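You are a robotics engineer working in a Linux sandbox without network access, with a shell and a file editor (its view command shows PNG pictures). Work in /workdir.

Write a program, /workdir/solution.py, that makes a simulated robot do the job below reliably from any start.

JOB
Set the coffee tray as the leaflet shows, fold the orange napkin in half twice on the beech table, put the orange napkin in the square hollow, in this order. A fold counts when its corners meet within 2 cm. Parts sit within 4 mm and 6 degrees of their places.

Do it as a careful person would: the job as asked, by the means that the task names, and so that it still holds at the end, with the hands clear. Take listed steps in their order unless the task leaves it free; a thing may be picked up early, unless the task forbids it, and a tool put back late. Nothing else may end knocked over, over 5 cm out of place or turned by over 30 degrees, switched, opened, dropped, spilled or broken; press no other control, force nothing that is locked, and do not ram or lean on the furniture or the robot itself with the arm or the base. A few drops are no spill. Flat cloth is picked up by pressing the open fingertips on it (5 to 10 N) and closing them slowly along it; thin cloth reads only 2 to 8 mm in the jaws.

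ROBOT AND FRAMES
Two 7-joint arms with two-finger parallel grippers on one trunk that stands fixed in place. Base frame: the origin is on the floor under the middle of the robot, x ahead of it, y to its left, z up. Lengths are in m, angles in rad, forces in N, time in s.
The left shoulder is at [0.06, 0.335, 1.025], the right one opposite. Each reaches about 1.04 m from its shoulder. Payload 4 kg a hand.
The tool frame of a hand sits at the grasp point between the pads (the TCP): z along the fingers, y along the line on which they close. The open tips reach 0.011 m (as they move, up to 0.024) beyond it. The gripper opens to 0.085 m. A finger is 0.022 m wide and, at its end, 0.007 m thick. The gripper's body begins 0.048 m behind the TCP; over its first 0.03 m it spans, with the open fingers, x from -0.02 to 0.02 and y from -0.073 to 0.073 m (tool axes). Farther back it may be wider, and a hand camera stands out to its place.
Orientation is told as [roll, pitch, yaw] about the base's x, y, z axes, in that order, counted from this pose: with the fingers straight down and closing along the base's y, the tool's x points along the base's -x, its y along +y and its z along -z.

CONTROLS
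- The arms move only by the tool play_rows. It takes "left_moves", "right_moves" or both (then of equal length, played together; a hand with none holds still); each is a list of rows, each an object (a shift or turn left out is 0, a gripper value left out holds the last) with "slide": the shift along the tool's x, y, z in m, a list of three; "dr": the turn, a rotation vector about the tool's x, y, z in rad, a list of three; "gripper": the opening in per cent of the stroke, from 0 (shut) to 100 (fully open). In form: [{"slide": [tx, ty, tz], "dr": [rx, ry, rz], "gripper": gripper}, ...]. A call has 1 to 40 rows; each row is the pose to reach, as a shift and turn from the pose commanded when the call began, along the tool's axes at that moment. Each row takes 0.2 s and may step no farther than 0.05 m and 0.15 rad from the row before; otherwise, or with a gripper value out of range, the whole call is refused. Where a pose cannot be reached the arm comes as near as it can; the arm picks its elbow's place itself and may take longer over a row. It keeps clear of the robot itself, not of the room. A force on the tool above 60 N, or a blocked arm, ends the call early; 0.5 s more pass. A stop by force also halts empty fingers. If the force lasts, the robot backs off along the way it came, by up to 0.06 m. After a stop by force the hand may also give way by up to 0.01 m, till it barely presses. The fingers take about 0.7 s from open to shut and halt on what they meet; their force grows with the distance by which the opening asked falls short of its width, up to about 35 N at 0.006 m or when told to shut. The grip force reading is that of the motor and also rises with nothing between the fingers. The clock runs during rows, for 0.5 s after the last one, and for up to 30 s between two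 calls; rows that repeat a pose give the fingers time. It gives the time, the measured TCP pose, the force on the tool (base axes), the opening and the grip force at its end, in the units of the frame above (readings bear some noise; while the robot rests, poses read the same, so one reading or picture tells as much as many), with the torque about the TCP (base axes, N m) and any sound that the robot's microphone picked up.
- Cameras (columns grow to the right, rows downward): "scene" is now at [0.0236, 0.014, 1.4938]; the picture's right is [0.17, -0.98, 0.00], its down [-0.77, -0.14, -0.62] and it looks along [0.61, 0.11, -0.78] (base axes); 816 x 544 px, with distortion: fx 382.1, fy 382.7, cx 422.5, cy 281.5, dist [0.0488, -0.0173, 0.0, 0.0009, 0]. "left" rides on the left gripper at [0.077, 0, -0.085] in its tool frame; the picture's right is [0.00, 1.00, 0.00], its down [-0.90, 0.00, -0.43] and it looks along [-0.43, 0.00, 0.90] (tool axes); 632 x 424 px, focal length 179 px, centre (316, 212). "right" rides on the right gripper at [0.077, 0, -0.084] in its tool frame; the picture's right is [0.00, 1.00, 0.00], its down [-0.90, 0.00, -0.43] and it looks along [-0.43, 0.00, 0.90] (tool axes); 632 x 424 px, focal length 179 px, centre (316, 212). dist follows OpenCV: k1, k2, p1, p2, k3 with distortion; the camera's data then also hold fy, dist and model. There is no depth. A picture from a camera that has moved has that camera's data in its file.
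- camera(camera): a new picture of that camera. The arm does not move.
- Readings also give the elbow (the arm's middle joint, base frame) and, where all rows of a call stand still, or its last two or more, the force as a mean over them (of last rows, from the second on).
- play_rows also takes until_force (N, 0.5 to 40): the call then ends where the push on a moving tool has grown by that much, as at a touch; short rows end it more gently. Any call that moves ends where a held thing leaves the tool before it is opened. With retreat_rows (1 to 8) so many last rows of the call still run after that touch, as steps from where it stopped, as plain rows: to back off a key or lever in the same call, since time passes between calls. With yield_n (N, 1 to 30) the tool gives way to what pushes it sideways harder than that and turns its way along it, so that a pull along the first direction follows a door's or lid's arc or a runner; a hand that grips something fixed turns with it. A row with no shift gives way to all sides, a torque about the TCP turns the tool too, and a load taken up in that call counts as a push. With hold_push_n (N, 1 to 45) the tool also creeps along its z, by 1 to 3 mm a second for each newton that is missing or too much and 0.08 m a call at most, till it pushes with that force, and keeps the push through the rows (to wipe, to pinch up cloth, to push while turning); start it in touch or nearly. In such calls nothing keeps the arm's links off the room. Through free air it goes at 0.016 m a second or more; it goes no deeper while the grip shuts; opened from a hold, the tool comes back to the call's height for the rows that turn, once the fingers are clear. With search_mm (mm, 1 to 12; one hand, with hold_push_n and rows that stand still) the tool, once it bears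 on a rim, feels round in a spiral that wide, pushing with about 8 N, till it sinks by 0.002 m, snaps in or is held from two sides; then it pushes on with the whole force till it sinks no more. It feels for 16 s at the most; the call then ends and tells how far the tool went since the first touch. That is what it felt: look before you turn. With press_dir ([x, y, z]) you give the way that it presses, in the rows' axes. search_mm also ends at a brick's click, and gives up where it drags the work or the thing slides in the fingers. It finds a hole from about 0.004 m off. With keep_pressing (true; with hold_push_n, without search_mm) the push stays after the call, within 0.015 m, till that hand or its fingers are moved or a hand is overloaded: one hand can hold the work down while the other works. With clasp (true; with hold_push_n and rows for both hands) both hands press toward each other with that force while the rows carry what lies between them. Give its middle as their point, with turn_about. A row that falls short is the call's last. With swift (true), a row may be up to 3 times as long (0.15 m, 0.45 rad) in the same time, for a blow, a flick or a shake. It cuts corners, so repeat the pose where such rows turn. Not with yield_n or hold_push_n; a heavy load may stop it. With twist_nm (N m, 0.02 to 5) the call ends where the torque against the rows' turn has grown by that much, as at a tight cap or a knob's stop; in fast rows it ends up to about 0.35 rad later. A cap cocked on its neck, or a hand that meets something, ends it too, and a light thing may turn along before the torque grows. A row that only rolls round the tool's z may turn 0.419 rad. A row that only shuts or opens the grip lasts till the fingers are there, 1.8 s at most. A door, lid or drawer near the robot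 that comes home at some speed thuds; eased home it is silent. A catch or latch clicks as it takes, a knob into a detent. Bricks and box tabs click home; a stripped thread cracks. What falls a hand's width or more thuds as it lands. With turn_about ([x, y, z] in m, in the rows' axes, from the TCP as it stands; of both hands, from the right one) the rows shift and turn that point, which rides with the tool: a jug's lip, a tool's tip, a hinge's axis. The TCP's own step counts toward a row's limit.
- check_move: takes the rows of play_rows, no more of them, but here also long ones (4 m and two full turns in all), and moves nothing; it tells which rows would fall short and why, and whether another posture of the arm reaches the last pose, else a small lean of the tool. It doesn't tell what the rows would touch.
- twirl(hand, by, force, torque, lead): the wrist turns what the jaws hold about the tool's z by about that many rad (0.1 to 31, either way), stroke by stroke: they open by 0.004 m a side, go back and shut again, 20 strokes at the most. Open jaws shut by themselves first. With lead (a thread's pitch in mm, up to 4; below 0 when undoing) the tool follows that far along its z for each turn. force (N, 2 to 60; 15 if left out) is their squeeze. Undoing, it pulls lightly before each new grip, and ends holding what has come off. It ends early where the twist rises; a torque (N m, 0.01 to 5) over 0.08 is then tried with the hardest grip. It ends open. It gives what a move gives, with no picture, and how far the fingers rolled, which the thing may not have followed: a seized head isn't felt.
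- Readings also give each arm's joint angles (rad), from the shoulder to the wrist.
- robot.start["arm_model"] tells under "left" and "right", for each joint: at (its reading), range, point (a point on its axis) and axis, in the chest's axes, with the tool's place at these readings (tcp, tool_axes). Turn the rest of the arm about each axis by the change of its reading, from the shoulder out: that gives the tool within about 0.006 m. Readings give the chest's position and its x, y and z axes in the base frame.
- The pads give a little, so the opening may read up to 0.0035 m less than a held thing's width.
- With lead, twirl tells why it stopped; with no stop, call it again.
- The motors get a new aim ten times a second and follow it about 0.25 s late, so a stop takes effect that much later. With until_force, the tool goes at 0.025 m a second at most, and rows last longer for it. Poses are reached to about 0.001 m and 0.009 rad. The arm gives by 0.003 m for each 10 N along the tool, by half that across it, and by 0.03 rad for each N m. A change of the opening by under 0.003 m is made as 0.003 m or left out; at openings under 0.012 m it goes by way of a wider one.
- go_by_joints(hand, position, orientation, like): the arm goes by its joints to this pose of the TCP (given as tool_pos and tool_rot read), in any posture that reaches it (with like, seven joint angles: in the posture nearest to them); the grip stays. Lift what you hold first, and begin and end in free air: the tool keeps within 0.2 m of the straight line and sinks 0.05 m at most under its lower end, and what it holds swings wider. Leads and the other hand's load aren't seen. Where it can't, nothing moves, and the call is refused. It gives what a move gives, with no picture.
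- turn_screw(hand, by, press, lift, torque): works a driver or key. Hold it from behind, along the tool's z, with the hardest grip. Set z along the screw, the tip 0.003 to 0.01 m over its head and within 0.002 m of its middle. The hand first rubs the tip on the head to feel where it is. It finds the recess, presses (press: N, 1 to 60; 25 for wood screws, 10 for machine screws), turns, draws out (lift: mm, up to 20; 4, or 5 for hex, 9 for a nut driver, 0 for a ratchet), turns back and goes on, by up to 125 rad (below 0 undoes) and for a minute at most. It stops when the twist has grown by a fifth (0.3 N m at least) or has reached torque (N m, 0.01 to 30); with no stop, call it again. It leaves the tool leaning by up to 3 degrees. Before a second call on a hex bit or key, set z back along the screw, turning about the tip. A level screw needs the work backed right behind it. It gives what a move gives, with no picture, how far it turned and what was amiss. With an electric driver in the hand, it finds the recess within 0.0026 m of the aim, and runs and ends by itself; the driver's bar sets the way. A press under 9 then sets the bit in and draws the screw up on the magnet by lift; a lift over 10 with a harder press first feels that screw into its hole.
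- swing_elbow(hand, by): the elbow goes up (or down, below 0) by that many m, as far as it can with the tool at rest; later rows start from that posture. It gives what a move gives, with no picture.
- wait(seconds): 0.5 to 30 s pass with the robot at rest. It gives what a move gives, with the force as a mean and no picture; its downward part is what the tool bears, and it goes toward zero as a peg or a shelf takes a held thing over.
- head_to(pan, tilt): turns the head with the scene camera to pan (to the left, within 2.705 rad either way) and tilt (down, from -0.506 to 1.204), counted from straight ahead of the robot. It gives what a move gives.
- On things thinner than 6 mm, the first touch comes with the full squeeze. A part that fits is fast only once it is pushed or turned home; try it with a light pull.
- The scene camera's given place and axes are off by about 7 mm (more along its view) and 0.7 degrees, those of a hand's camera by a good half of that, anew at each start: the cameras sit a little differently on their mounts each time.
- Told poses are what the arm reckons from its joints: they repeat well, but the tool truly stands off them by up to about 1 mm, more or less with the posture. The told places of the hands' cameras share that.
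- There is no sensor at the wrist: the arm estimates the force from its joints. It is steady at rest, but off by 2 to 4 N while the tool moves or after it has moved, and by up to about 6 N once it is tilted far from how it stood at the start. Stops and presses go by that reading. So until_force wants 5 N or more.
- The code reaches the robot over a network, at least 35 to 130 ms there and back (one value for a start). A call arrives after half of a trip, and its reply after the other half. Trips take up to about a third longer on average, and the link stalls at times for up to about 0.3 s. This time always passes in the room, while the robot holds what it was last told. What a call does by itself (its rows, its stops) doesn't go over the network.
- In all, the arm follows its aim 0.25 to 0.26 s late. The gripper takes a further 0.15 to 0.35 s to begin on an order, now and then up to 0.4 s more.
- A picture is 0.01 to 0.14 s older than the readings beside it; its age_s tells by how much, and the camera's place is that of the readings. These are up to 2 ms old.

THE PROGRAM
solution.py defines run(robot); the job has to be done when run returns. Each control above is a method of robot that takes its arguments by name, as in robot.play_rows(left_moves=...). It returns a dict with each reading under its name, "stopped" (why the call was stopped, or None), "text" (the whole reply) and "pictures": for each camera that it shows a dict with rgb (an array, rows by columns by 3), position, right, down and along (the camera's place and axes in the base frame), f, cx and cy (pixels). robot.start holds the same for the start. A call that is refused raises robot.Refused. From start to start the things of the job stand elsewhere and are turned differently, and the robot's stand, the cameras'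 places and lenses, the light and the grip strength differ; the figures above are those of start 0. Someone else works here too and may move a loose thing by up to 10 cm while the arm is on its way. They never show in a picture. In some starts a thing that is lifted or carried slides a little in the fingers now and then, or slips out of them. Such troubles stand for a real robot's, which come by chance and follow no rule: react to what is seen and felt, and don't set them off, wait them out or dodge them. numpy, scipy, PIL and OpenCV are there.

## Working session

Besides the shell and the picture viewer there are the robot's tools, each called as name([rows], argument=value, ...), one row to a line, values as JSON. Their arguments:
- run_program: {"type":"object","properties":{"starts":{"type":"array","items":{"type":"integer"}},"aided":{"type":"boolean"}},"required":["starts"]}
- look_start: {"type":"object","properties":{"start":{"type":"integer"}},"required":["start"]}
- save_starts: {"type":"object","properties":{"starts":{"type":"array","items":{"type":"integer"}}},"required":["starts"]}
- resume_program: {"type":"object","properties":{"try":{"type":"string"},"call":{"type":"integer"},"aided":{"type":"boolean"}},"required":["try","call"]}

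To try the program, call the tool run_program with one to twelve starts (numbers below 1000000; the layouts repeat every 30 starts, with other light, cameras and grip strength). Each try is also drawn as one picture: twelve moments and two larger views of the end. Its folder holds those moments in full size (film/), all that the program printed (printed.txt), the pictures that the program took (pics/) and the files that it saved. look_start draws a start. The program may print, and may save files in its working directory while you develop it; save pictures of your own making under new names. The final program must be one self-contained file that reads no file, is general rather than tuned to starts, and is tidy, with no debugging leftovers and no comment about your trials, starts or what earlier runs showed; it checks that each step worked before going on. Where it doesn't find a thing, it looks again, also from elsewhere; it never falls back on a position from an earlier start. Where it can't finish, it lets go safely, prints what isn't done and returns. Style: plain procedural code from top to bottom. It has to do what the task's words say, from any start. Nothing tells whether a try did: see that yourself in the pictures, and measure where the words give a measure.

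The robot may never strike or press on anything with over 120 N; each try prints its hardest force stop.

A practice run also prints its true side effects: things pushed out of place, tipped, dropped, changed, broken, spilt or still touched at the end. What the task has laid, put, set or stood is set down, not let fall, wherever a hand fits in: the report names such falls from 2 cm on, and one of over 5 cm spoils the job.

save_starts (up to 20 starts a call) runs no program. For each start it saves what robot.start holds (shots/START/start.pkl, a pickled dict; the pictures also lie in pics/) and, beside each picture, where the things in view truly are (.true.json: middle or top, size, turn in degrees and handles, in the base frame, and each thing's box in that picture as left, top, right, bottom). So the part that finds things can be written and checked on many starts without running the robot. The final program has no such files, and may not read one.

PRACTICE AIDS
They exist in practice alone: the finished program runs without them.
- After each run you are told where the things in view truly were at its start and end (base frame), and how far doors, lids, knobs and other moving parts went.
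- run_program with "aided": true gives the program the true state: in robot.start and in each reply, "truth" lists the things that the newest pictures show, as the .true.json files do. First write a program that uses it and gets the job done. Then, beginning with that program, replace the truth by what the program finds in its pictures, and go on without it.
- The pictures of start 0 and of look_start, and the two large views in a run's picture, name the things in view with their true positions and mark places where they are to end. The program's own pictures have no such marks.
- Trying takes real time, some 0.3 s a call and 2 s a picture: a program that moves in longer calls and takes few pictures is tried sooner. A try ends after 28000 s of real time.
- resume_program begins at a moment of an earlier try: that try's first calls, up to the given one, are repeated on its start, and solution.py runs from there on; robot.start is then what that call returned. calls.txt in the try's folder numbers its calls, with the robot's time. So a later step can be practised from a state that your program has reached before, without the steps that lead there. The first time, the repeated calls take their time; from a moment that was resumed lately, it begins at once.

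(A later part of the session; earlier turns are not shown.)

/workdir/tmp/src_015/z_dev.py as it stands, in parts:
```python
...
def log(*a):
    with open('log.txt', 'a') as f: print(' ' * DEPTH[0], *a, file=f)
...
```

run_program(starts=[0,1,5,6,8,10,11,13,14,19,22,26], aided=true)

```text
start 0: the program ran to its end; ended at 621 s after 350 calls; force stops 0; side effects: none; picture: runs/027_start0/film.png
truly, at the start (base frame, m): copper cup holder middle [0.625, 0.381, 0.763], turned -91.0 degrees; porcelain cup middle [0.626, 0.466, 0.765], turned -91.0 degrees; copper dome middle [0.735, 0.38, 0.763], turned -91.0 degrees; teal tumbler middle [0.746, 0.463, 0.781], turned -91.0 degrees; brass sweet dish middle [0.762, 0.544, 0.761], turned -91.0 degrees; pink sweet middle [0.612, 0.547, 0.752], turned -91.0 degrees; brass dish lid middle [0.687, 0.545, 0.76], turned -91.0 degrees; orange napkin middle [0.672, 0.165, 0.762], its own corners [[0.668, 0.162, 0.74], [0.771, 0.199, 0.741], [0.711, 0.127, 0.783], [0.548, 0.16, 0.741]], 22% lying open; beech table top [0.88, 0.13, 0.74], turned -90.0 degrees; square hollow top [0.632, -0.17, 0.748], turned -90.0 degrees; blue cup tray middle [0.686, 0.46, 0.747], turned -91.0 degrees; walnut coffee tray middle [0.68, -0.17, 0.748], turned -90.0 degrees
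truly, at the end (base frame, m): copper cup holder middle [0.625, 0.381, 0.763], turned -91.0 degrees; porcelain cup middle [0.626, 0.466, 0.765], turned -91.0 degrees; copper dome middle [0.735, 0.38, 0.763], turned -91.0 degrees; teal tumbler middle [0.746, 0.463, 0.781], turned -91.0 degrees; brass sweet dish middle [0.762, 0.544, 0.761], turned -91.0 degrees; pink sweet middle [0.612, 0.547, 0.752], turned -91.0 degrees; brass dish lid middle [0.687, 0.545, 0.76], turned -91.0 degrees; orange napkin middle [0.64, -0.152, 0.757], its own corners [[0.572, -0.254, 0.749], [0.554, -0.243, 0.758], [0.636, -0.198, 0.749], [0.64, -0.209, 0.749]], 29% lying open; beech table top [0.88, 0.13, 0.74], turned -90.0 degrees; square hollow top [0.632, -0.17, 0.748], turned -90.0 degrees; walnut coffee tray middle [0.68, -0.17, 0.748], turned -90.0 degrees; blue cup tray middle [0.686, 0.46, 0.747], turned -91.0 degrees
real 2244 clock 621.2

start 1: the program ran to its end; ended at 691 s after 358 calls; force stops 0; side effects: none; picture: runs/027_start1/film.png
truly, at the start (base frame, m): copper cup holder middle [0.619, 0.381, 0.763], turned -87.0 degrees; porcelain cup middle [0.65, 0.452, 0.765], turned 81.0 degrees; copper dome middle [0.729, 0.387, 0.763], turned -87.0 degrees; teal tumbler middle [0.734, 0.47, 0.781], turned -87.0 degrees; brass sweet dish middle [0.745, 0.553, 0.761], turned -87.0 degrees; pink sweet middle [0.596, 0.545, 0.752], turned -87.0 degrees; brass dish lid middle [0.67, 0.549, 0.76], turned -87.0 degrees; orange napkin middle [0.709, 0.152, 0.763], its own corners [[0.713, 0.152, 0.74], [0.816, 0.185, 0.743], [0.745, 0.146, 0.79], [0.585, 0.168, 0.741]], 19% lying open; beech table top [0.88, 0.13, 0.74], turned -90.0 degrees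; square hollow top [0.632, -0.17, 0.748], turned -90.0 degrees; blue cup tray middle [0.675, 0.464, 0.747], turned -87.0 degrees
truly, at the end (base frame, m): copper cup holder middle [0.619, 0.381, 0.763], turned -87.0 degrees; porcelain cup middle [0.65, 0.452, 0.765], turned 81.0 degrees; copper dome middle [0.729, 0.387, 0.763], turned -87.0 degrees; teal tumbler middle [0.734, 0.47, 0.781], turned -87.0 degrees; brass sweet dish middle [0.745, 0.553, 0.761], turned -87.0 degrees; pink sweet middle [0.596, 0.545, 0.752], turned -87.0 degrees; brass dish lid middle [0.67, 0.549, 0.76], turned -87.0 degrees; orange napkin middle [0.637, -0.149, 0.758], its own corners [[0.668, -0.117, 0.788], [0.642, -0.12, 0.754], [0.582, -0.139, 0.749], [0.547, -0.246, 0.755]], 29% lying open; beech table top [0.88, 0.13, 0.74], turned -90.0 degrees; square hollow top [0.632, -0.17, 0.748], turned -90.0 degrees; walnut coffee tray middle [0.68, -0.17, 0.748], turned -90.0 degrees; blue cup tray middle [0.675, 0.464, 0.747], turned -87.0 degrees
real 2647 clock 690.9

start 5: the program ran to its end; ended at 603 s after 322 calls; force stops 0; side effects: none; picture: runs/027_start5/film.png
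truly, at the start (base frame, m): copper cup holder middle [0.606, 0.367, 0.763], turned -93.0 degrees; porcelain cup middle [0.646, 0.443, 0.765], turned -58.0 degrees; copper dome middle [0.716, 0.361, 0.763], turned -93.0 degrees; teal tumbler middle [0.73, 0.443, 0.781], turned -93.0 degrees; brass sweet dish middle [0.75, 0.524, 0.761], turned -93.0 degrees; pink sweet middle [0.6, 0.533, 0.752], turned -93.0 degrees; brass dish lid middle [0.675, 0.529, 0.76], turned -93.0 degrees; orange napkin middle [0.613, 0.083, 0.762], its own corners [[0.616, 0.078, 0.74], [0.743, 0.103, 0.742], [0.649, 0.043, 0.778], [0.495, 0.087, 0.741]], 25% lying open; beech table top [0.88, 0.13, 0.74], turned -90.0 degrees; square hollow top [0.632, -0.17, 0.748], turned -90.0 degrees; walnut coffee tray middle [0.68, -0.17, 0.748], turned -90.0 degrees
truly, at the end (base frame, m): copper cup holder middle [0.606, 0.367, 0.763], turned -93.0 degrees; porcelain cup middle [0.646, 0.443, 0.765], turned -58.0 degrees; copper dome middle [0.716, 0.361, 0.763], turned -93.0 degrees; teal tumbler middle [0.73, 0.443, 0.781], turned -93.0 degrees; brass sweet dish middle [0.75, 0.524, 0.761], turned -93.0 degrees; pink sweet middle [0.6, 0.533, 0.752], turned -93.0 degrees; brass dish lid middle [0.675, 0.529, 0.76], turned -93.0 degrees; orange napkin middle [0.684, 0.116, 0.743], its own corners [[0.539, 0.024, 0.75], [0.793, 0.061, 0.75], [0.828, 0.206, 0.749], [0.546, 0.193, 0.75]], 72% lying open; beech table top [0.88, 0.13, 0.74], turned -90.0 degrees; square hollow top [0.632, -0.17, 0.748], turned -90.0 degrees; walnut coffee tray middle [0.68, -0.17, 0.748], turned -90.0 degrees; blue cup tray middle [0.67, 0.444, 0.747], turned -93.0 degrees
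Traceback (most recent call last):
  File "solution.py", line 1777, in run
    try: _run(Spy(robot))
         ~~~~^^^^^^^^^^^^
  File "solution.py", line 1697, in run
    corners = spread_napkin()
  File "solution.py", line 1624, in spread_napkin
    world["score"] = late() and 1 / 0
                                ~~^~~
ZeroDivisionError: division by zero

real 2445 clock 602.4

start 6: the program ran to its end; ended at 641 s after 354 calls; force stops 0; side effects: none; picture: runs/027_start6/film.png
truly, at the start (base frame, m): copper cup holder middle [0.639, 0.362, 0.763], turned -92.0 degrees; porcelain cup middle [0.662, 0.438, 0.765], turned -56.0 degrees; copper dome middle [0.749, 0.359, 0.763], turned -92.0 degrees; teal tumbler middle [0.762, 0.441, 0.781], turned -92.0 degrees; brass sweet dish middle [0.78, 0.523, 0.761], turned -92.0 degrees; pink sweet middle [0.63, 0.527, 0.752], turned -92.0 degrees; brass dish lid middle [0.705, 0.525, 0.76], turned -92.0 degrees; orange napkin middle [0.595, 0.098, 0.76], its own corners [[0.584, 0.107, 0.741], [0.687, 0.12, 0.741], [0.599, 0.036, 0.75], [0.479, 0.089, 0.741]], 21% lying open; beech table top [0.88, 0.13, 0.74], turned -90.0 degrees; square hollow top [0.632, -0.17, 0.748], turned -90.0 degrees; blue cup tray middle [0.702, 0.44, 0.747], turned -92.0 degrees; walnut coffee tray middle [0.68, -0.17, 0.748], turned -90.0 degrees
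truly, at the end (base frame, m): copper cup holder middle [0.639, 0.362, 0.763], turned -92.0 degrees; porcelain cup middle [0.662, 0.438, 0.765], turned -56.0 degrees; copper dome middle [0.749, 0.359, 0.763], turned -92.0 degrees; teal tumbler middle [0.762, 0.441, 0.781], turned -92.0 degrees; brass sweet dish middle [0.78, 0.523, 0.761], turned -92.0 degrees; pink sweet middle [0.63, 0.527, 0.752], turned -92.0 degrees; brass dish lid middle [0.705, 0.525, 0.76], turned -92.0 degrees; orange napkin middle [0.703, 0.159, 0.743], its own corners [[0.57, 0.045, 0.741], [0.539, 0.211, 0.741], [0.808, 0.103, 0.749], [0.837, 0.048, 0.761]], 65% lying open; beech table top [0.88, 0.13, 0.74], turned -90.0 degrees; square hollow top [0.632, -0.17, 0.748], turned -90.0 degrees; walnut coffee tray middle [0.68, -0.17, 0.748], turned -90.0 degrees; blue cup tray middle [0.702, 0.44, 0.747], turned -92.0 degrees
Traceback (most recent call last):
  File "solution.py", line 1777, in run
    try: _run(Spy(robot))
         ~~~~^^^^^^^^^^^^
  File "solution.py", line 1697, in run
    corners = spread_napkin()
  File "solution.py", line 1624, in spread_napkin
    world["score"] = late() and 1 / 0
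                                ~~^~~
ZeroDivisionError: division by zero

real 2516 clock 640.5

start 8: the program ran to its end; ended at 635 s after 351 calls; force stops 0; side effects: none; picture: runs/027_start8/film.png
truly, at the start (base frame, m): copper cup holder middle [0.619, 0.417, 0.763], turned -87.0 degrees; porcelain cup middle [0.605, 0.492, 0.765], turned -158.0 degrees; copper dome middle [0.729, 0.424, 0.763], turned -87.0 degrees; teal tumbler middle [0.734, 0.507, 0.781], turned -87.0 degrees; brass sweet dish middle [0.744, 0.59, 0.761], turned -87.0 degrees; pink sweet middle [0.594, 0.581, 0.752], turned -87.0 degrees; brass dish lid middle [0.669, 0.585, 0.76], turned -87.0 degrees; orange napkin middle [0.651, 0.198, 0.761], its own corners [[0.647, 0.206, 0.741], [0.753, 0.229, 0.744], [0.66, 0.16, 0.765], [0.519, 0.181, 0.741]], 22% lying open; beech table top [0.88, 0.18, 0.74], turned -90.0 degrees; square hollow top [0.632, -0.12, 0.748], turned -90.0 degrees; walnut coffee tray middle [0.68, -0.12, 0.748], turned -90.0 degrees; blue cup tray middle [0.674, 0.501, 0.747], turned -87.0 degrees
truly, at the end (base frame, m): copper cup holder middle [0.619, 0.417, 0.763], turned -87.0 degrees; porcelain cup middle [0.605, 0.492, 0.765], turned -158.0 degrees; copper dome middle [0.729, 0.424, 0.763], turned -87.0 degrees; teal tumbler middle [0.734, 0.507, 0.781], turned -87.0 degrees; brass sweet dish middle [0.744, 0.59, 0.761], turned -87.0 degrees; pink sweet middle [0.594, 0.581, 0.752], turned -87.0 degrees; brass dish lid middle [0.669, 0.585, 0.76], turned -87.0 degrees; orange napkin middle [0.709, 0.202, 0.743], its own corners [[0.843, 0.321, 0.745], [0.782, 0.046, 0.745], [0.543, 0.087, 0.742], [0.599, 0.305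, 0.746]], 78% lying open; beech table top [0.88, 0.18, 0.74], turned -90.0 degrees; square hollow top [0.632, -0.12, 0.748], turned -90.0 degrees; walnut coffee tray middle [0.68, -0.12, 0.748], turned -90.0 degrees; blue cup tray middle [0.674, 0.501, 0.747], turned -87.0 degrees
Traceback (most recent call last):
  File "solution.py", line 1777, in run
    try: _run(Spy(robot))
         ~~~~^^^^^^^^^^^^
  File "solution.py", line 1697, in run
    corners = spread_napkin()
  File "solution.py", line 1624, in spread_napkin
    world["score"] = late() and 1 / 0
                                ~~^~~
ZeroDivisionError: division by zero

real 2437 clock 634.5

start 10: the program ran to its end; ended at 657 s after 349 calls; force stops 0; side effects: none; picture: runs/027_start10/film.png
truly, at the start (base frame, m): copper cup holder middle [0.615, 0.469, 0.763], turned -152.0 degrees; porcelain cup middle [0.631, 0.56, 0.765], turned -89.0 degrees; copper dome middle [0.743, 0.478, 0.763], turned -89.0 degrees; teal tumbler middle [0.751, 0.561, 0.781], turned -89.0 degrees; brass sweet dish middle [0.764, 0.644, 0.761], turned -89.0 degrees; pink sweet middle [0.614, 0.64, 0.752], turned -89.0 degrees; brass dish lid middle [0.689, 0.642, 0.76], turned -89.0 degrees; orange napkin middle [0.628, 0.19, 0.758], its own corners [[0.615, 0.189, 0.741], [0.704, 0.242, 0.741], [0.628, 0.129, 0.76], [0.492, 0.183, 0.741]], 21% lying open; beech table top [0.88, 0.23, 0.74], turned -90.0 degrees; square hollow top [0.632, -0.07, 0.748], turned -90.0 degrees; blue cup tray middle [0.691, 0.557, 0.747], turned -89.0 degrees
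truly, at the end (base frame, m): copper cup holder middle [0.615, 0.469, 0.763], turned -152.0 degrees; porcelain cup middle [0.631, 0.56, 0.765], turned -89.0 degrees; copper dome middle [0.743, 0.478, 0.763], turned -89.0 degrees; teal tumbler middle [0.751, 0.561, 0.781], turned -89.0 degrees; brass sweet dish middle [0.764, 0.644, 0.761], turned -89.0 degrees; pink sweet middle [0.614, 0.64, 0.752], turned -89.0 degrees; brass dish lid middle [0.689, 0.642, 0.76], turned -89.0 degrees; orange napkin middle [0.738, 0.213, 0.753], its own corners [[0.754, 0.394, 0.748], [0.676, 0.266, 0.741], [0.771, 0.123, 0.76], [0.747, 0.13, 0.741]], 32% lying open; beech table top [0.88, 0.23, 0.74], turned -90.0 degrees; square hollow top [0.632, -0.07, 0.748], turned -90.0 degrees; walnut coffee tray middle [0.68, -0.07, 0.748], turned -90.0 degrees; blue cup tray middle [0.691, 0.557, 0.747], turned -89.0 degrees
Traceback (most recent call last):
  File "solution.py", line 1777, in run
    try: _run(Spy(robot))
         ~~~~^^^^^^^^^^^^
  File "solution.py", line 1697, in run
    corners = spread_napkin()
  File "solution.py", line 1624, in spread_napkin
    world["score"] = late() and 1 / 0
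                                ~~^~~
ZeroDivisionError: division by zero

real 2559 clock 657.3

start 11: the program ran to its end; ended at 647 s after 335 calls; force stops 0; side effects: none; picture: runs/027_start11/film.png
truly, at the start (base frame, m): copper cup holder middle [0.624, 0.426, 0.763], turned -84.0 degrees; porcelain cup middle [0.605, 0.503, 0.765], turned 169.0 degrees; copper dome middle [0.734, 0.437, 0.763], turned -84.0 degrees; teal tumbler middle [0.735, 0.521, 0.781], turned -84.0 degrees; brass sweet dish middle [0.742, 0.604, 0.761], turned -84.0 degrees; pink sweet middle [0.593, 0.589, 0.752], turned -84.0 degrees; brass dish lid middle [0.667, 0.597, 0.76], turned -84.0 degrees; orange napkin middle [0.65, 0.217, 0.763], its own corners [[0.647, 0.205, 0.74], [0.752, 0.246, 0.741], [0.638, 0.166, 0.741], [0.511, 0.201, 0.741]], 23% lying open; beech table top [0.88, 0.18, 0.74], turned -90.0 degrees; square hollow top [0.632, -0.12, 0.748], turned -90.0 degrees; blue cup tray middle [0.676, 0.512, 0.747], turned -84.0 degrees
truly, at the end (base frame, m): copper cup holder middle [0.624, 0.426, 0.763], turned -84.0 degrees; porcelain cup middle [0.605, 0.503, 0.765], turned 169.0 degrees; copper dome middle [0.734, 0.437, 0.763], turned -84.0 degrees; teal tumbler middle [0.735, 0.521, 0.781], turned -84.0 degrees; brass sweet dish middle [0.742, 0.604, 0.761], turned -84.0 degrees; pink sweet middle [0.593, 0.589, 0.752], turned -84.0 degrees; brass dish lid middle [0.667, 0.597, 0.76], turned -84.0 degrees; orange napkin middle [0.673, 0.189, 0.742], its own corners [[0.819, 0.058, 0.745], [0.536, 0.053, 0.747], [0.524, 0.279, 0.741], [0.819, 0.276, 0.743]], 80% lying open; beech table top [0.88, 0.18, 0.74], turned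 -90.0 degrees; square hollow top [0.632, -0.12, 0.748], turned -90.0 degrees; walnut coffee tray middle [0.68, -0.12, 0.748], turned -90.0 degrees; blue cup tray middle [0.676, 0.512, 0.747], turned -84.0 degrees
Traceback (most recent call last):
  File "solution.py", line 1777, in run
    try: _run(Spy(robot))
         ~~~~^^^^^^^^^^^^
  File "solution.py", line 1697, in run
    corners = spread_napkin()
  File "solution.py", line 1624, in spread_napkin
    world["score"] = late() and 1 / 0
                                ~~^~~
ZeroDivisionError: division by zero

real 2426 clock 646.5

start 13: the program ran to its end; ended at 689 s after 371 calls; force stops 0; side effects: none; picture: runs/027_start13/film.png
truly, at the start (base frame, m): copper cup holder middle [0.633, 0.339, 0.763], turned -89.0 degrees; porcelain cup middle [0.632, 0.424, 0.765], turned -89.0 degrees; copper dome middle [0.743, 0.34, 0.763], turned -89.0 degrees; teal tumbler middle [0.752, 0.423, 0.781], turned -89.0 degrees; brass sweet dish middle [0.766, 0.506, 0.761], turned -89.0 degrees; pink sweet middle [0.616, 0.503, 0.752], turned -89.0 degrees; brass dish lid middle [0.691, 0.505, 0.76], turned -89.0 degrees; orange napkin middle [0.727, 0.055, 0.76], its own corners [[0.708, 0.045, 0.741], [0.806, 0.076, 0.741], [0.67, 0.008, 0.768], [0.664, -0.004, 0.741]], 20% lying open; beech table top [0.88, 0.08, 0.74], turned -90.0 degrees; square hollow top [0.632, -0.22, 0.748], turned -90.0 degrees; walnut coffee tray middle [0.68, -0.22, 0.748], turned -90.0 degrees; blue cup tray middle [0.692, 0.42, 0.747], turned -89.0 degrees
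truly, at the end (base frame, m): copper cup holder middle [0.633, 0.339, 0.763], turned -89.0 degrees; porcelain cup middle [0.632, 0.424, 0.765], turned -89.0 degrees; copper dome middle [0.743, 0.34, 0.763], turned -89.0 degrees; teal tumbler middle [0.752, 0.423, 0.781], turned -89.0 degrees; brass sweet dish middle [0.766, 0.506, 0.761], turned -89.0 degrees; pink sweet middle [0.616, 0.503, 0.752], turned -89.0 degrees; brass dish lid middle [0.691, 0.505, 0.76], turned -89.0 degrees; orange napkin middle [0.684, 0.095, 0.746], its own corners [[0.589, -0.079, 0.745], [0.702, 0.01, 0.741], [0.749, 0.188, 0.748], [0.555, 0.209, 0.75]], 64% lying open; beech table top [0.88, 0.08, 0.74], turned -90.0 degrees; square hollow top [0.632, -0.22, 0.748], turned -90.0 degrees; walnut coffee tray middle [0.68, -0.22, 0.748], turned -90.0 degrees; blue cup tray middle [0.692, 0.42, 0.747], turned -89.0 degrees
Traceback (most recent call last):
  File "solution.py", line 1777, in run
    try: _run(Spy(robot))
         ~~~~^^^^^^^^^^^^
  File "solution.py", line 1697, in run
    corners = spread_napkin()
  File "solution.py", line 1624, in spread_napkin
    world["score"] = late() and 1 / 0
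                                ~~^~~
ZeroDivisionError: division by zero

real 2566 clock 689.3

start 14: the program ran to its end; ended at 765 s after 401 calls; force stops 0; side effects: none; picture: runs/027_start14/film.png
truly, at the start (base frame, m): copper cup holder middle [0.632, 0.381, 0.763], turned -79.0 degrees; porcelain cup middle [0.642, 0.462, 0.765], turned 160.0 degrees; copper dome middle [0.74, 0.402, 0.763], turned -79.0 degrees; teal tumbler middle [0.734, 0.485, 0.781], turned -79.0 degrees; brass sweet dish middle [0.733, 0.569, 0.761], turned -79.0 degrees; pink sweet middle [0.586, 0.54, 0.752], turned -79.0 degrees; brass dish lid middle [0.66, 0.555, 0.76], turned -79.0 degrees; orange napkin middle [0.649, 0.109, 0.758], its own corners [[0.639, 0.093, 0.741], [0.752, 0.122, 0.741], [0.63, 0.083, 0.783], [0.557, 0.086, 0.741]], 23% lying open; beech table top [0.88, 0.13, 0.74], turned -90.0 degrees; square hollow top [0.632, -0.17, 0.748], turned -90.0 degrees; blue cup tray middle [0.676, 0.471, 0.747], turned -79.0 degrees; walnut coffee tray middle [0.68, -0.17, 0.748], turned -90.0 degrees
truly, at the end (base frame, m): copper cup holder middle [0.632, 0.381, 0.763], turned -79.0 degrees; porcelain cup middle [0.642, 0.462, 0.765], turned 160.0 degrees; copper dome middle [0.74, 0.402, 0.763], turned -79.0 degrees; teal tumbler middle [0.734, 0.485, 0.781], turned -79.0 degrees; brass sweet dish middle [0.733, 0.569, 0.761], turned -79.0 degrees; pink sweet middle [0.586, 0.54, 0.752], turned -79.0 degrees; brass dish lid middle [0.66, 0.555, 0.76], turned -79.0 degrees; orange napkin middle [0.633, -0.156, 0.757], its own corners [[0.561, -0.248, 0.751], [0.655, -0.109, 0.749], [0.62, -0.134, 0.749], [0.563, -0.243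, 0.75]], 28% lying open; beech table top [0.88, 0.13, 0.74], turned -90.0 degrees; square hollow top [0.632, -0.17, 0.748], turned -90.0 degrees; walnut coffee tray middle [0.68, -0.17, 0.748], turned -90.0 degrees; blue cup tray middle [0.676, 0.471, 0.747], turned -79.0 degrees
real 2884 clock 765.3

start 19: the program ran to its end; ended at 646 s after 341 calls; force stops 0; side effects: none; picture: runs/027_start19/film.png
truly, at the start (base frame, m): copper cup holder middle [0.604, 0.343, 0.763], turned -95.0 degrees; porcelain cup middle [0.632, 0.421, 0.765], turned -157.0 degrees; copper dome middle [0.713, 0.333, 0.763], turned -95.0 degrees; teal tumbler middle [0.731, 0.415, 0.781], turned -95.0 degrees; brass sweet dish middle [0.753, 0.495, 0.761], turned -95.0 degrees; pink sweet middle [0.604, 0.508, 0.752], turned -95.0 degrees; brass dish lid middle [0.678, 0.502, 0.76], turned -95.0 degrees; orange napkin middle [0.684, 0.075, 0.766], its own corners [[0.687, 0.065, 0.744], [0.787, 0.084, 0.742], [0.694, 0.035, 0.785], [0.566, 0.087, 0.741]], 20% lying open; beech table top [0.88, 0.08, 0.74], turned -90.0 degrees; square hollow top [0.632, -0.22, 0.748], turned -90.0 degrees; blue cup tray middle [0.671, 0.417, 0.747], turned -95.0 degrees; walnut coffee tray middle [0.68, -0.22, 0.748], turned -90.0 degrees
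truly, at the end (base frame, m): copper cup holder middle [0.604, 0.343, 0.763], turned -95.0 degrees; porcelain cup middle [0.632, 0.421, 0.765], turned -157.0 degrees; copper dome middle [0.713, 0.333, 0.763], turned -95.0 degrees; teal tumbler middle [0.731, 0.415, 0.781], turned -95.0 degrees; brass sweet dish middle [0.753, 0.495, 0.761], turned -95.0 degrees; pink sweet middle [0.604, 0.508, 0.752], turned -95.0 degrees; brass dish lid middle [0.678, 0.502, 0.76], turned -95.0 degrees; orange napkin middle [0.651, 0.087, 0.743], its own corners [[0.75, -0.044, 0.758], [0.518, -0.063, 0.741], [0.508, 0.234, 0.746], [0.761, 0.196, 0.755]], 82% lying open; beech table top [0.88, 0.08, 0.74], turned -90.0 degrees; square hollow top [0.632, -0.22, 0.748], turned -90.0 degrees; walnut coffee tray middle [0.68, -0.22, 0.748], turned -90.0 degrees; blue cup tray middle [0.671, 0.417, 0.747], turned -95.0 degrees
Traceback (most recent call last):
  File "solution.py", line 1777, in run
    try: _run(Spy(robot))
         ~~~~^^^^^^^^^^^^
  File "solution.py", line 1697, in run
    corners = spread_napkin()
  File "solution.py", line 1624, in spread_napkin
    world["score"] = late() and 1 / 0
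                                ~~^~~
ZeroDivisionError: division by zero

real 2437 clock 646.2

start 22: the program ran to its end; ended at 646 s after 347 calls; force stops 0; side effects: none; picture: runs/027_start22/film.png
truly, at the start (base frame, m): copper cup holder middle [0.642, 0.318, 0.763], turned -58.0 degrees; porcelain cup middle [0.616, 0.411, 0.765], turned -90.0 degrees; copper dome middle [0.726, 0.325, 0.763], turned -90.0 degrees; teal tumbler middle [0.736, 0.408, 0.781], turned -90.0 degrees; brass sweet dish middle [0.752, 0.49, 0.761], turned -90.0 degrees; pink sweet middle [0.602, 0.491, 0.752], turned -90.0 degrees; brass dish lid middle [0.677, 0.491, 0.76], turned -90.0 degrees; orange napkin middle [0.699, 0.086, 0.762], its own corners [[0.697, 0.058, 0.74], [0.782, 0.091, 0.741], [0.612, 0.102, 0.767], [0.596, 0.051, 0.741]], 21% lying open; beech table top [0.88, 0.08, 0.74], turned -90.0 degrees; square hollow top [0.632, -0.22, 0.748], turned -90.0 degrees; walnut coffee tray middle [0.68, -0.22, 0.748], turned -90.0 degrees; blue cup tray middle [0.676, 0.406, 0.747], turned -90.0 degrees
truly, at the end (base frame, m): copper cup holder middle [0.642, 0.318, 0.763], turned -58.0 degrees; porcelain cup middle [0.616, 0.411, 0.765], turned -90.0 degrees; copper dome middle [0.726, 0.325, 0.763], turned -90.0 degrees; teal tumbler middle [0.736, 0.408, 0.781], turned -90.0 degrees; brass sweet dish middle [0.752, 0.49, 0.761], turned -90.0 degrees; pink sweet middle [0.602, 0.491, 0.752], turned -90.0 degrees; brass dish lid middle [0.677, 0.491, 0.76], turned -90.0 degrees; orange napkin middle [0.68, 0.094, 0.745], its own corners [[0.765, 0.23, 0.755], [0.791, -0.036, 0.753], [0.516, -0.029, 0.747], [0.598, 0.247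, 0.745]], 75% lying open; beech table top [0.88, 0.08, 0.74], turned -90.0 degrees; square hollow top [0.632, -0.22, 0.748], turned -90.0 degrees; walnut coffee tray middle [0.68, -0.22, 0.748], turned -90.0 degrees; blue cup tray middle [0.676, 0.406, 0.747], turned -90.0 degrees
Traceback (most recent call last):
  File "solution.py", line 1777, in run
    try: _run(Spy(robot))
         ~~~~^^^^^^^^^^^^
  File "solution.py", line 1697, in run
    corners = spread_napkin()
  File "solution.py", line 1624, in spread_napkin
    world["score"] = late() and 1 / 0
                                ~~^~~
ZeroDivisionError: division by zero

real 2500 clock 645.5

start 26: the program ran to its end; ended at 766 s after 401 calls; force stops 0; side effects: none; picture: runs/027_start26/film.png
truly, at the start (base frame, m): copper cup holder middle [0.631, 0.476, 0.763], turned -78.0 degrees; porcelain cup middle [0.613, 0.559, 0.765], turned -78.0 degrees; copper dome middle [0.739, 0.499, 0.763], turned -78.0 degrees; teal tumbler middle [0.731, 0.583, 0.781], turned -78.0 degrees; brass sweet dish middle [0.728, 0.666, 0.761], turned -78.0 degrees; pink sweet middle [0.581, 0.634, 0.752], turned -78.0 degrees; brass dish lid middle [0.655, 0.65, 0.76], turned -78.0 degrees; orange napkin middle [0.651, 0.265, 0.757], its own corners [[0.65, 0.302, 0.741], [0.756, 0.312, 0.745], [0.686, 0.195, 0.741], [0.541, 0.295, 0.741]], 22% lying open; beech table top [0.88, 0.23, 0.74], turned -90.0 degrees; square hollow top [0.632, -0.07, 0.748], turned -90.0 degrees; blue cup tray middle [0.673, 0.567, 0.747], turned -78.0 degrees; walnut coffee tray middle [0.68, -0.07, 0.748], turned -90.0 degrees
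truly, at the end (base frame, m): copper cup holder middle [0.631, 0.476, 0.763], turned -78.0 degrees; porcelain cup middle [0.613, 0.559, 0.765], turned -78.0 degrees; copper dome middle [0.739, 0.499, 0.763], turned -78.0 degrees; teal tumbler middle [0.731, 0.583, 0.781], turned -78.0 degrees; brass sweet dish middle [0.728, 0.666, 0.761], turned -78.0 degrees; pink sweet middle [0.581, 0.634, 0.752], turned -78.0 degrees; brass dish lid middle [0.655, 0.65, 0.76], turned -78.0 degrees; orange napkin middle [0.517, 0.131, 0.739], its own corners [[0.456, 0.083, 0.708], [0.468, 0.092, 0.703], [0.457, 0.07, 0.724], [0.462, 0.045, 0.723]], 26% lying open; beech table top [0.88, 0.23, 0.74], turned -90.0 degrees; square hollow top [0.632, -0.07, 0.748], turned -90.0 degrees; walnut coffee tray middle [0.68, -0.07, 0.748], turned -90.0 degrees; blue cup tray middle [0.673, 0.567, 0.747], turned -78.0 degrees
Traceback (most recent call last):
  File "solution.py", line 1777, in run
    try: _run(Spy(robot))
         ~~~~^^^^^^^^^^^^
  File "solution.py", line 1697, in run
    corners = spread_napkin()
  File "solution.py", line 1624, in spread_napkin
    world["score"] = late() and 1 / 0
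                                ~~^~~
ZeroDivisionError: division by zero

real 2641 clock 765.8
```

```bash
cd /workdir && cat > tmp/res.sh <<'E'
for d in $(ls -d runs/$1_start* | sort -V); do echo "== ${d#runs/}"; awk '/^ *#[0-9]+/{match($0,/#[0-9]+/); k=substr($0,RSTART,RLENGTH)} /> lift_by_tip/{m=m "1"} /> lift_by_edge/{m=m "2"} /> turn_over/{m=m "T"} /RESULT|Error/{print k, m, $0; m=""}' $d/log.txt | sed 's/  *RESULT//; s/, /,/g; s/: division by zero//' | cut -c1-150; done
E
sh tmp/res.sh 027
```

```text
== 027_start0
#53 {'skew': 1,'gap': 0.02,'sweep': 0.035,'low': 0.008,'bite': 0.029}
#266 1222222TT spread [[277,133,33],[33,103,4],[103,-178,1],[291,-115,37]] [[35.0,102.0],[101.0,-176.0]]
#275 fold1 [45,156,2] [-10,1,2] [-3,5,1] [-11,-292,3] max 293 top 25 [120,132,291,272,1044]
#304 fold2 [19,-173,12] [-7,-11,-11] [-2,1,1] [-11,12,-11] max 24 top 19 [155,148,152,155,943]
#316 table [10,-141,12] [12,-10,-11] [-2,1,1] [12,13,-11] max 24 top 20 [154,142,152,162,992]
#334 put [81,-370,20] [7,-8,-11] [6,-13,-2] [63,50,-10] max 81 top 70 [151,144,155,191,979]
#342 stroked [62,-370,18] [19,-11,-9] [4,-11,0] [80,48,-9] max 93 top 74 [146,137,165,192,964]
#350 end [76,-375,18] [18,-11,-9] [4,-11,0] [82,45,-9] max 93 top 73 [144,142,165,191,977]
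== 027_start1
#28 {'skew': 0,'gap': 0.02,'sweep': 0.035,'low': 0.008,'bite': 0.029}
#102 122 spread [[346,145,14],[71,142,2],[84,-151,1],[368,-137,11]] [[71.0,142.0],[84.0,-153.0]]
#111 fold1 [33,146,1] [13,15,6] [-4,13,1] [2,-294,0] max 309 top 20 [120,119,311,289,1021]
#140 fold2 [19,-178,16] [-1,-23,-15] [-1,10,2] [-24,20,-16] max 58 top 24 [154,128,168,159,948]
#152 table [13,-141,16] [8,-23,-15] [0,10,1] [-5,22,-15] max 56 top 19 [156,136,171,166,960]
#159 failed
#274 122T spread [[323,150,11],[85,155,6],[63,-130,3],[309,-137,3]] [[85.0,164.0],[61.0,-128.0]]
#283 fold1 [30,153,6] [0,-15,1] [-3,-1,5] [5,-298,-5] max 299 top 23 [131,124,300,279,1052]
#312 fold2 [28,-147,16] [-11,-52,-5] [-8,-7,18] [-31,4,-29] max 64 top 25 [152,138,168,162,973]
#324 table [34,-117,14] [-14,-48,-6] [1,-6,5] [-34,10,-14] max 61 top 20 [155,138,172,167,990]
#342 put [210,-248,50] [-114,-136,-32] [-49,-22,-7] [-47,-3,-32] max 180 top 50 [154,147,166,185,969]
#350 stroked [165,-251,49] [-107,-136,-32] [-59,-22,-7] [-25,-3,-33] max 175 top 49 [150,137,170,183,968]
#358 end [191,-254,48] [-120,-130,-33] [-60,-19,-5] [-26,-3,-34] max 179 top 48 [152,142,172,183,964]
== 027_start5
#28 {'skew': 1,'gap': 0.036,'sweep': 0.035,'low': 0.008,'bite': 0.029}
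#107 12T spread [[338,144,26],[107,189,8],[59,-102,1],[290,-136,2]] [[103.0,190.0],[56.0,-102.0]]
#116 fold1 [30,148,3] [-2,-6,6] [4,-3,2] [9,-297,-2] max 300 top 26 [130,114,302,283,1102]
#145 fold2 [80,-94,11] [-58,-107,2] [-2,-8,10] [-95,-47,-22] max 121 top 45 [156,163,109,152,985]
#157 table [58,-46,15] [8,-127,0] [6,-6,2] [-51,-89,-14] max 127 top 40 [152,111,168,152,1048]
#164 failed
#322 122222 ZeroDivisionError
== 027_start6
#28 {'skew': 0,'gap': 0.036,'sweep': 0.035,'low': 0.008,'bite': 0.029}
#181 122T22 spread [[325,176,1],[43,137,1],[80,-147,1],[355,-102,15]] [[40.0,137.0],[79.0,-147.0]]
#190 fold1 [30,145,1] [1,-4,1] [-5,-5,0] [9,-290,0] max 295 top 24 [131,113,297,276,1073]
#219 fold2 [5,-199,1] [3,1,0] [-4,-7,-1] [-12,58,-12] max 60 top 26 [157,145,163,168,962]
#231 table [22,-169,3] [4,-3,-1] [-4,-7,0] [-19,49,-2] max 56 top 19 [152,142,160,159,1008]
#249 put [92,-374,10] [-1,-2,-1] [-63,-42,-2] [69,108,0] max 130 top 28 [152,130,164,166,984]
#257 stroked [76,-377,11] [-1,-2,-2] [-65,-51,0] [59,113,-2] max 129 top 26 [153,137,164,165,971]
#265 end [77,-379,11] [-1,-1,-2] [-69,-50,0] [65,113,-2] max 131 top 25 [153,129,164,166,962]
#354 22 ZeroDivisionError
== 027_start8
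#28 {'skew': 1,'gap': 0.02,'sweep': 0.05,'low': 0.008,'bite': 0.029}
#119 12TT spread [[318,143,27],[87,163,1],[37,-115,1],[246,-134,6]] [[85.0,173.0],[36.0,-114.0]]
#128 fold1 [28,146,4] [7,-18,-2] [-10,-5,0] [23,-294,-3] max 299 top 26 [131,128,288,275,1020]
#157 fold2 [41,-122,12] [-28,-62,-5] [-3,-14,-1] [-42,-28,-10] max 68 top 30 [157,155,150,164,919]
#169 table [58,-97,12] [-24,-63,-8] [-2,-15,-1] [-38,-30,-10] max 67 top 28 [156,154,151,165,935]
#187 put [124,-320,13] [-24,-64,-1] [-43,-129,1] [5,93,-5] max 159 top 37 [156,150,158,159,969]
#195 stroked [92,-320,10] [-8,-70,2] [-33,-134,1] [8,91,-2] max 161 top 40 [151,149,160,163,970]
#203 end [106,-317,10] [-15,-68,2] [-46,-131,1] [18,91,-2] max 162 top 37 [152,147,161,164,967]
#351 2222T ZeroDivisionError
== 027_start10
#28 {'skew': 0,'gap': 0.02,'sweep': 0.05,'low': 0.008,'bite': 0.029}
#133 122T spread [[322,145,19],[57,162,1],[38,-133,1],[274,-124,30]] [[59.0,163.0],[37.0,-132.0]]
#142 fold1 [32,155,9] [-2,-15,-7] [28,-18,-6] [-15,-293,-2] max 311 top 22 [128,132,297,285,1042]
#171 fold2 [17,-219,9] [-4,20,11] [29,-29,-4] [-24,58,-4] max 62 top 29 [157,150,174,177,963]
#183 table [24,-166,1] [-1,3,0] [25,-32,-5] [-15,70,5] max 71 top 20 [157,145,176,165,985]
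#190 failed
#349 1222222 ZeroDivisionError
== 027_start11
#28 {'skew': 1,'gap': 0.036,'sweep': 0.05,'low': 0.008,'bite': 0.029}
#172 12222T spread [[274,134,9],[63,121,1],[104,-167,2],[311,-140,8]] [[62.0,123.0],[101.0,-167.0]]
#181 fold1 [43,152,1] [-8,-1,0] [3,0,1] [-13,-291,5] max 291 top 22 [119,122,292,279,1108]
#210 fold2 [23,-126,9] [-14,-74,-5] [1,-1,3] [-38,-15,-17] max 75 top 27 [153,137,169,168,962]
#222 table [25,-93,10] [-18,-67,-6] [0,0,1] [-29,-16,-5] max 69 top 26 [151,141,164,167,968]
#240 put [230,-242,32] [-131,-146,-15] [2,-35,0] [-103,-59,-23] max 196 top 48 [154,146,172,188,955]
#248 stroked [227,-244,33] [-135,-143,-18] [3,-36,0] [-100,-57,-24] max 197 top 47 [153,147,170,191,963]
#256 end [224,-245,33] [-132,-146,-18] [2,-36,0] [-99,-58,-24] max 197 top 45 [152,148,174,191,955]
#335 22 ZeroDivisionError
== 027_start13
#28 {'skew': 0,'gap': 0.036,'sweep': 0.05,'low': 0.008,'bite': 0.029}
#141 122T spread [[255,124,9],[53,137,1],[53,-151,4],[281,-151,24]] [[55.0,142.0],[49.0,-155.0]]
#150 fold1 [40,160,7] [-5,-6,-4] [0,0,2] [-10,-294,-5] max 294 top 23 [122,128,300,285,1076]
#179 fold2 [-2,-176,8] [42,82,-5] [0,-1,4] [-9,41,-8] max 92 top 27 [154,142,159,167,973]
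#191 table [15,-151,5] [44,83,-2] [1,-1,2] [-8,42,-3] max 93 top 20 [154,146,162,168,988]
#209 put [84,-379,12] [59,81,5] [-18,-34,0] [46,162,-3] max 168 top 35 [156,140,159,174,961]
#217 stroked [61,-384,13] [56,84,0] [-14,-37,0] [33,170,-4] max 173 top 32 [158,135,164,174,938]
#225 end [73,-386,12] [69,75,2] [-30,-32,0] [64,160,-3] max 172 top 34 [156,137,158,176,955]
#371 22222 ZeroDivisionError
== 027_start14
#28 {'skew': 1,'gap': 0.02,'sweep': 0.05,'low': 0.005,'bite': 0.029}
#157 1222T spread [[314,148,8],[92,170,5],[49,-114,14],[266,-137,2]] [[90.0,175.0],[46.0,-111.0]]
#166 fold1 [37,153,1] [-5,-13,6] [-7,-5,12] [1,-296,0] max 301 top 22 [125,134,305,281,1034]
#195 fold2 [25,-202,13] [2,4,-12] [-2,-9,7] [-12,50,-12] max 52 top 28 [154,152,168,167,974]
#207 table [17,-162,8] [11,2,-7] [-1,-10,6] [-5,48,-7] max 48 top 16 [154,152,166,165,978]
#225 put [83,-380,19] [13,0,-10] [-21,-30,-1] [26,140,-8] max 142 top 32 [155,147,160,163,982]
#233 stroked [63,-386,18] [16,-1,-9] [-18,-29,-2] [22,147,-7] max 148 top 36 [152,146,162,163,972]
#241 end [73,-382,17] [16,-2,-8] [-22,-29,0] [39,142,-8] max 147 top 33 [153,145,163,165,974]
#317 22 spread [[327,169,1],[43,138,1],[79,-146,1],[358,-104,14]] [[37.0,141.0],[75.0,-144.0]]
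#326 fold1 [32,143,4] [-1,-15,-2] [16,-9,0] [-1,-292,-3] max 301 top 21 [132,133,302,276,1008]
#355 fold2 [24,-207,4] [-5,13,2] [14,-25,1] [-33,55,-4] max 64 top 25 [160,179,153,158,930]
#367 table [43,-165,1] [2,8,1] [22,-17,0] [-35,37,0] max 50 top 20 [156,150,165,150,977]
#385 put [95,-380,11] [1,5,-1] [-39,-27,0] [82,142,-2] max 163 top 42 [156,146,159,168,956]
#393 stroked [87,-382,10] [2,5,0] [-32,-28,0] [82,146,-1] max 167 top 46 [155,148,161,164,961]
#401 end [82,-384,11] [2,5,-1] [-35,-25,0] [94,139,-2] max 167 top 45 [155,147,159,162,972]
== 027_start19
#28 {'skew': 0,'gap': 0.02,'sweep': 0.05,'low': 0.005,'bite': 0.029}
#78 12 spread [[322,144,13],[48,159,1],[41,-133,3],[317,-140,16]] [[53.0,158.0],[42.0,-132.0]]
#87 fold1 [33,153,1] [0,4,0] [-9,9,2] [1,-298,0] max 302 top 26 [121,126,299,284,1095]
#116 fold2 [16,-188,15] [-5,1,1] [-2,2,2] [-24,36,-18] max 48 top 23 [156,143,152,164,900]
#128 table [18,-160,20] [-2,-2,-10] [-1,2,0] [-1,37,-19] max 43 top 22 [155,144,159,166,962]
#146 put [92,-383,23] [-2,-2,-2] [-27,-19,-1] [101,132,-14] max 169 top 52 [155,140,171,219,1001]
#154 stroked [66,-382,12] [0,-2,-1] [-27,-19,0] [127,131,-3] max 183 top 54 [161,125,173,224,1003]
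#162 end [68,-379,18] [-1,-3,-1] [-25,-16,0] [132,123,-9] max 183 top 47 [142,133,236,221,923]
#341 222TTT ZeroDivisionError
== 027_start22
#28 {'skew': 1,'gap': 0.036,'sweep': 0.05,'low': 0.005,'bite': 0.029}
#169 122222 spread [[368,152,4],[89,158,4],[83,-128,16],[364,-130,14]] [[87.0,159.0],[78.0,-133.0]]
#178 fold1 [31,155,3] [-1,-7,5] [-2,1,16] [3,-295,-2] max 295 top 25 [127,132,296,281,1054]
#207 fold2 [24,-164,5] [6,-35,-4] [-3,-6,2] [-17,12,-4] max 52 top 31 [156,148,162,166,930]
#219 table [30,-143,2] [-3,-17,-1] [-4,-5,1] [-18,32,-1] max 51 top 21 [156,137,164,168,985]
#237 put [80,-370,10] [13,-16,0] [-55,-97,1] [70,134,0] max 160 top 41 [159,143,176,182,948]
#245 stroked [76,-368,13] [13,-18,-4] [-55,-97,0] [74,132,-3] max 161 top 41 [160,137,176,183,967]
#253 end [78,-377,11] [15,-15,-2] [-52,-100,-1] [71,138,-1] max 162 top 35 [156,144,173,179,971]
#347 222 ZeroDivisionError
== 027_start26
#28 {'skew': 0,'gap': 0.036,'sweep': 0.05,'low': 0.005,'bite': 0.029}
#174 1222TT spread [[371,132,1],[78,123,10],[84,-164,1],[285,-95,1]] [[76.0,133.0],[80.0,-166.0]]
#183 fold1 [33,144,8] [-3,-13,3] [-14,-3,-1] [10,-295,-5] max 298 top 21 [131,131,303,282,1006]
#212 fold2 [32,-210,4] [-3,11,-3] [-9,-5,0] [9,35,-3] max 36 top 24 [155,148,162,170,945]
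#224 table [12,-158,1] [10,5,0] [-9,-4,1] [25,32,-1] max 40 top 22 [157,147,158,164,980]
#231 failed
#332 222T spread [[331,138,15],[100,132,10],[95,-158,9],[311,-145,8]] [[94.0,137.0],[94.0,-158.0]]
#341 fold1 [37,150,8] [-1,-10,2] [-2,-7,6] [-4,-295,-7] max 302 top 22 [132,133,305,276,1009]
#370 fold2 [28,-147,13] [-19,-51,-2] [-1,-8,8] [-35,-5,-13] max 54 top 25 [156,142,164,164,935]
#382 table [35,-116,14] [-21,-49,-5] [-1,-7,6] [-27,-5,-13] max 53 top 24 [154,148,162,165,969]
#389 failed
#401  ZeroDivisionError
```

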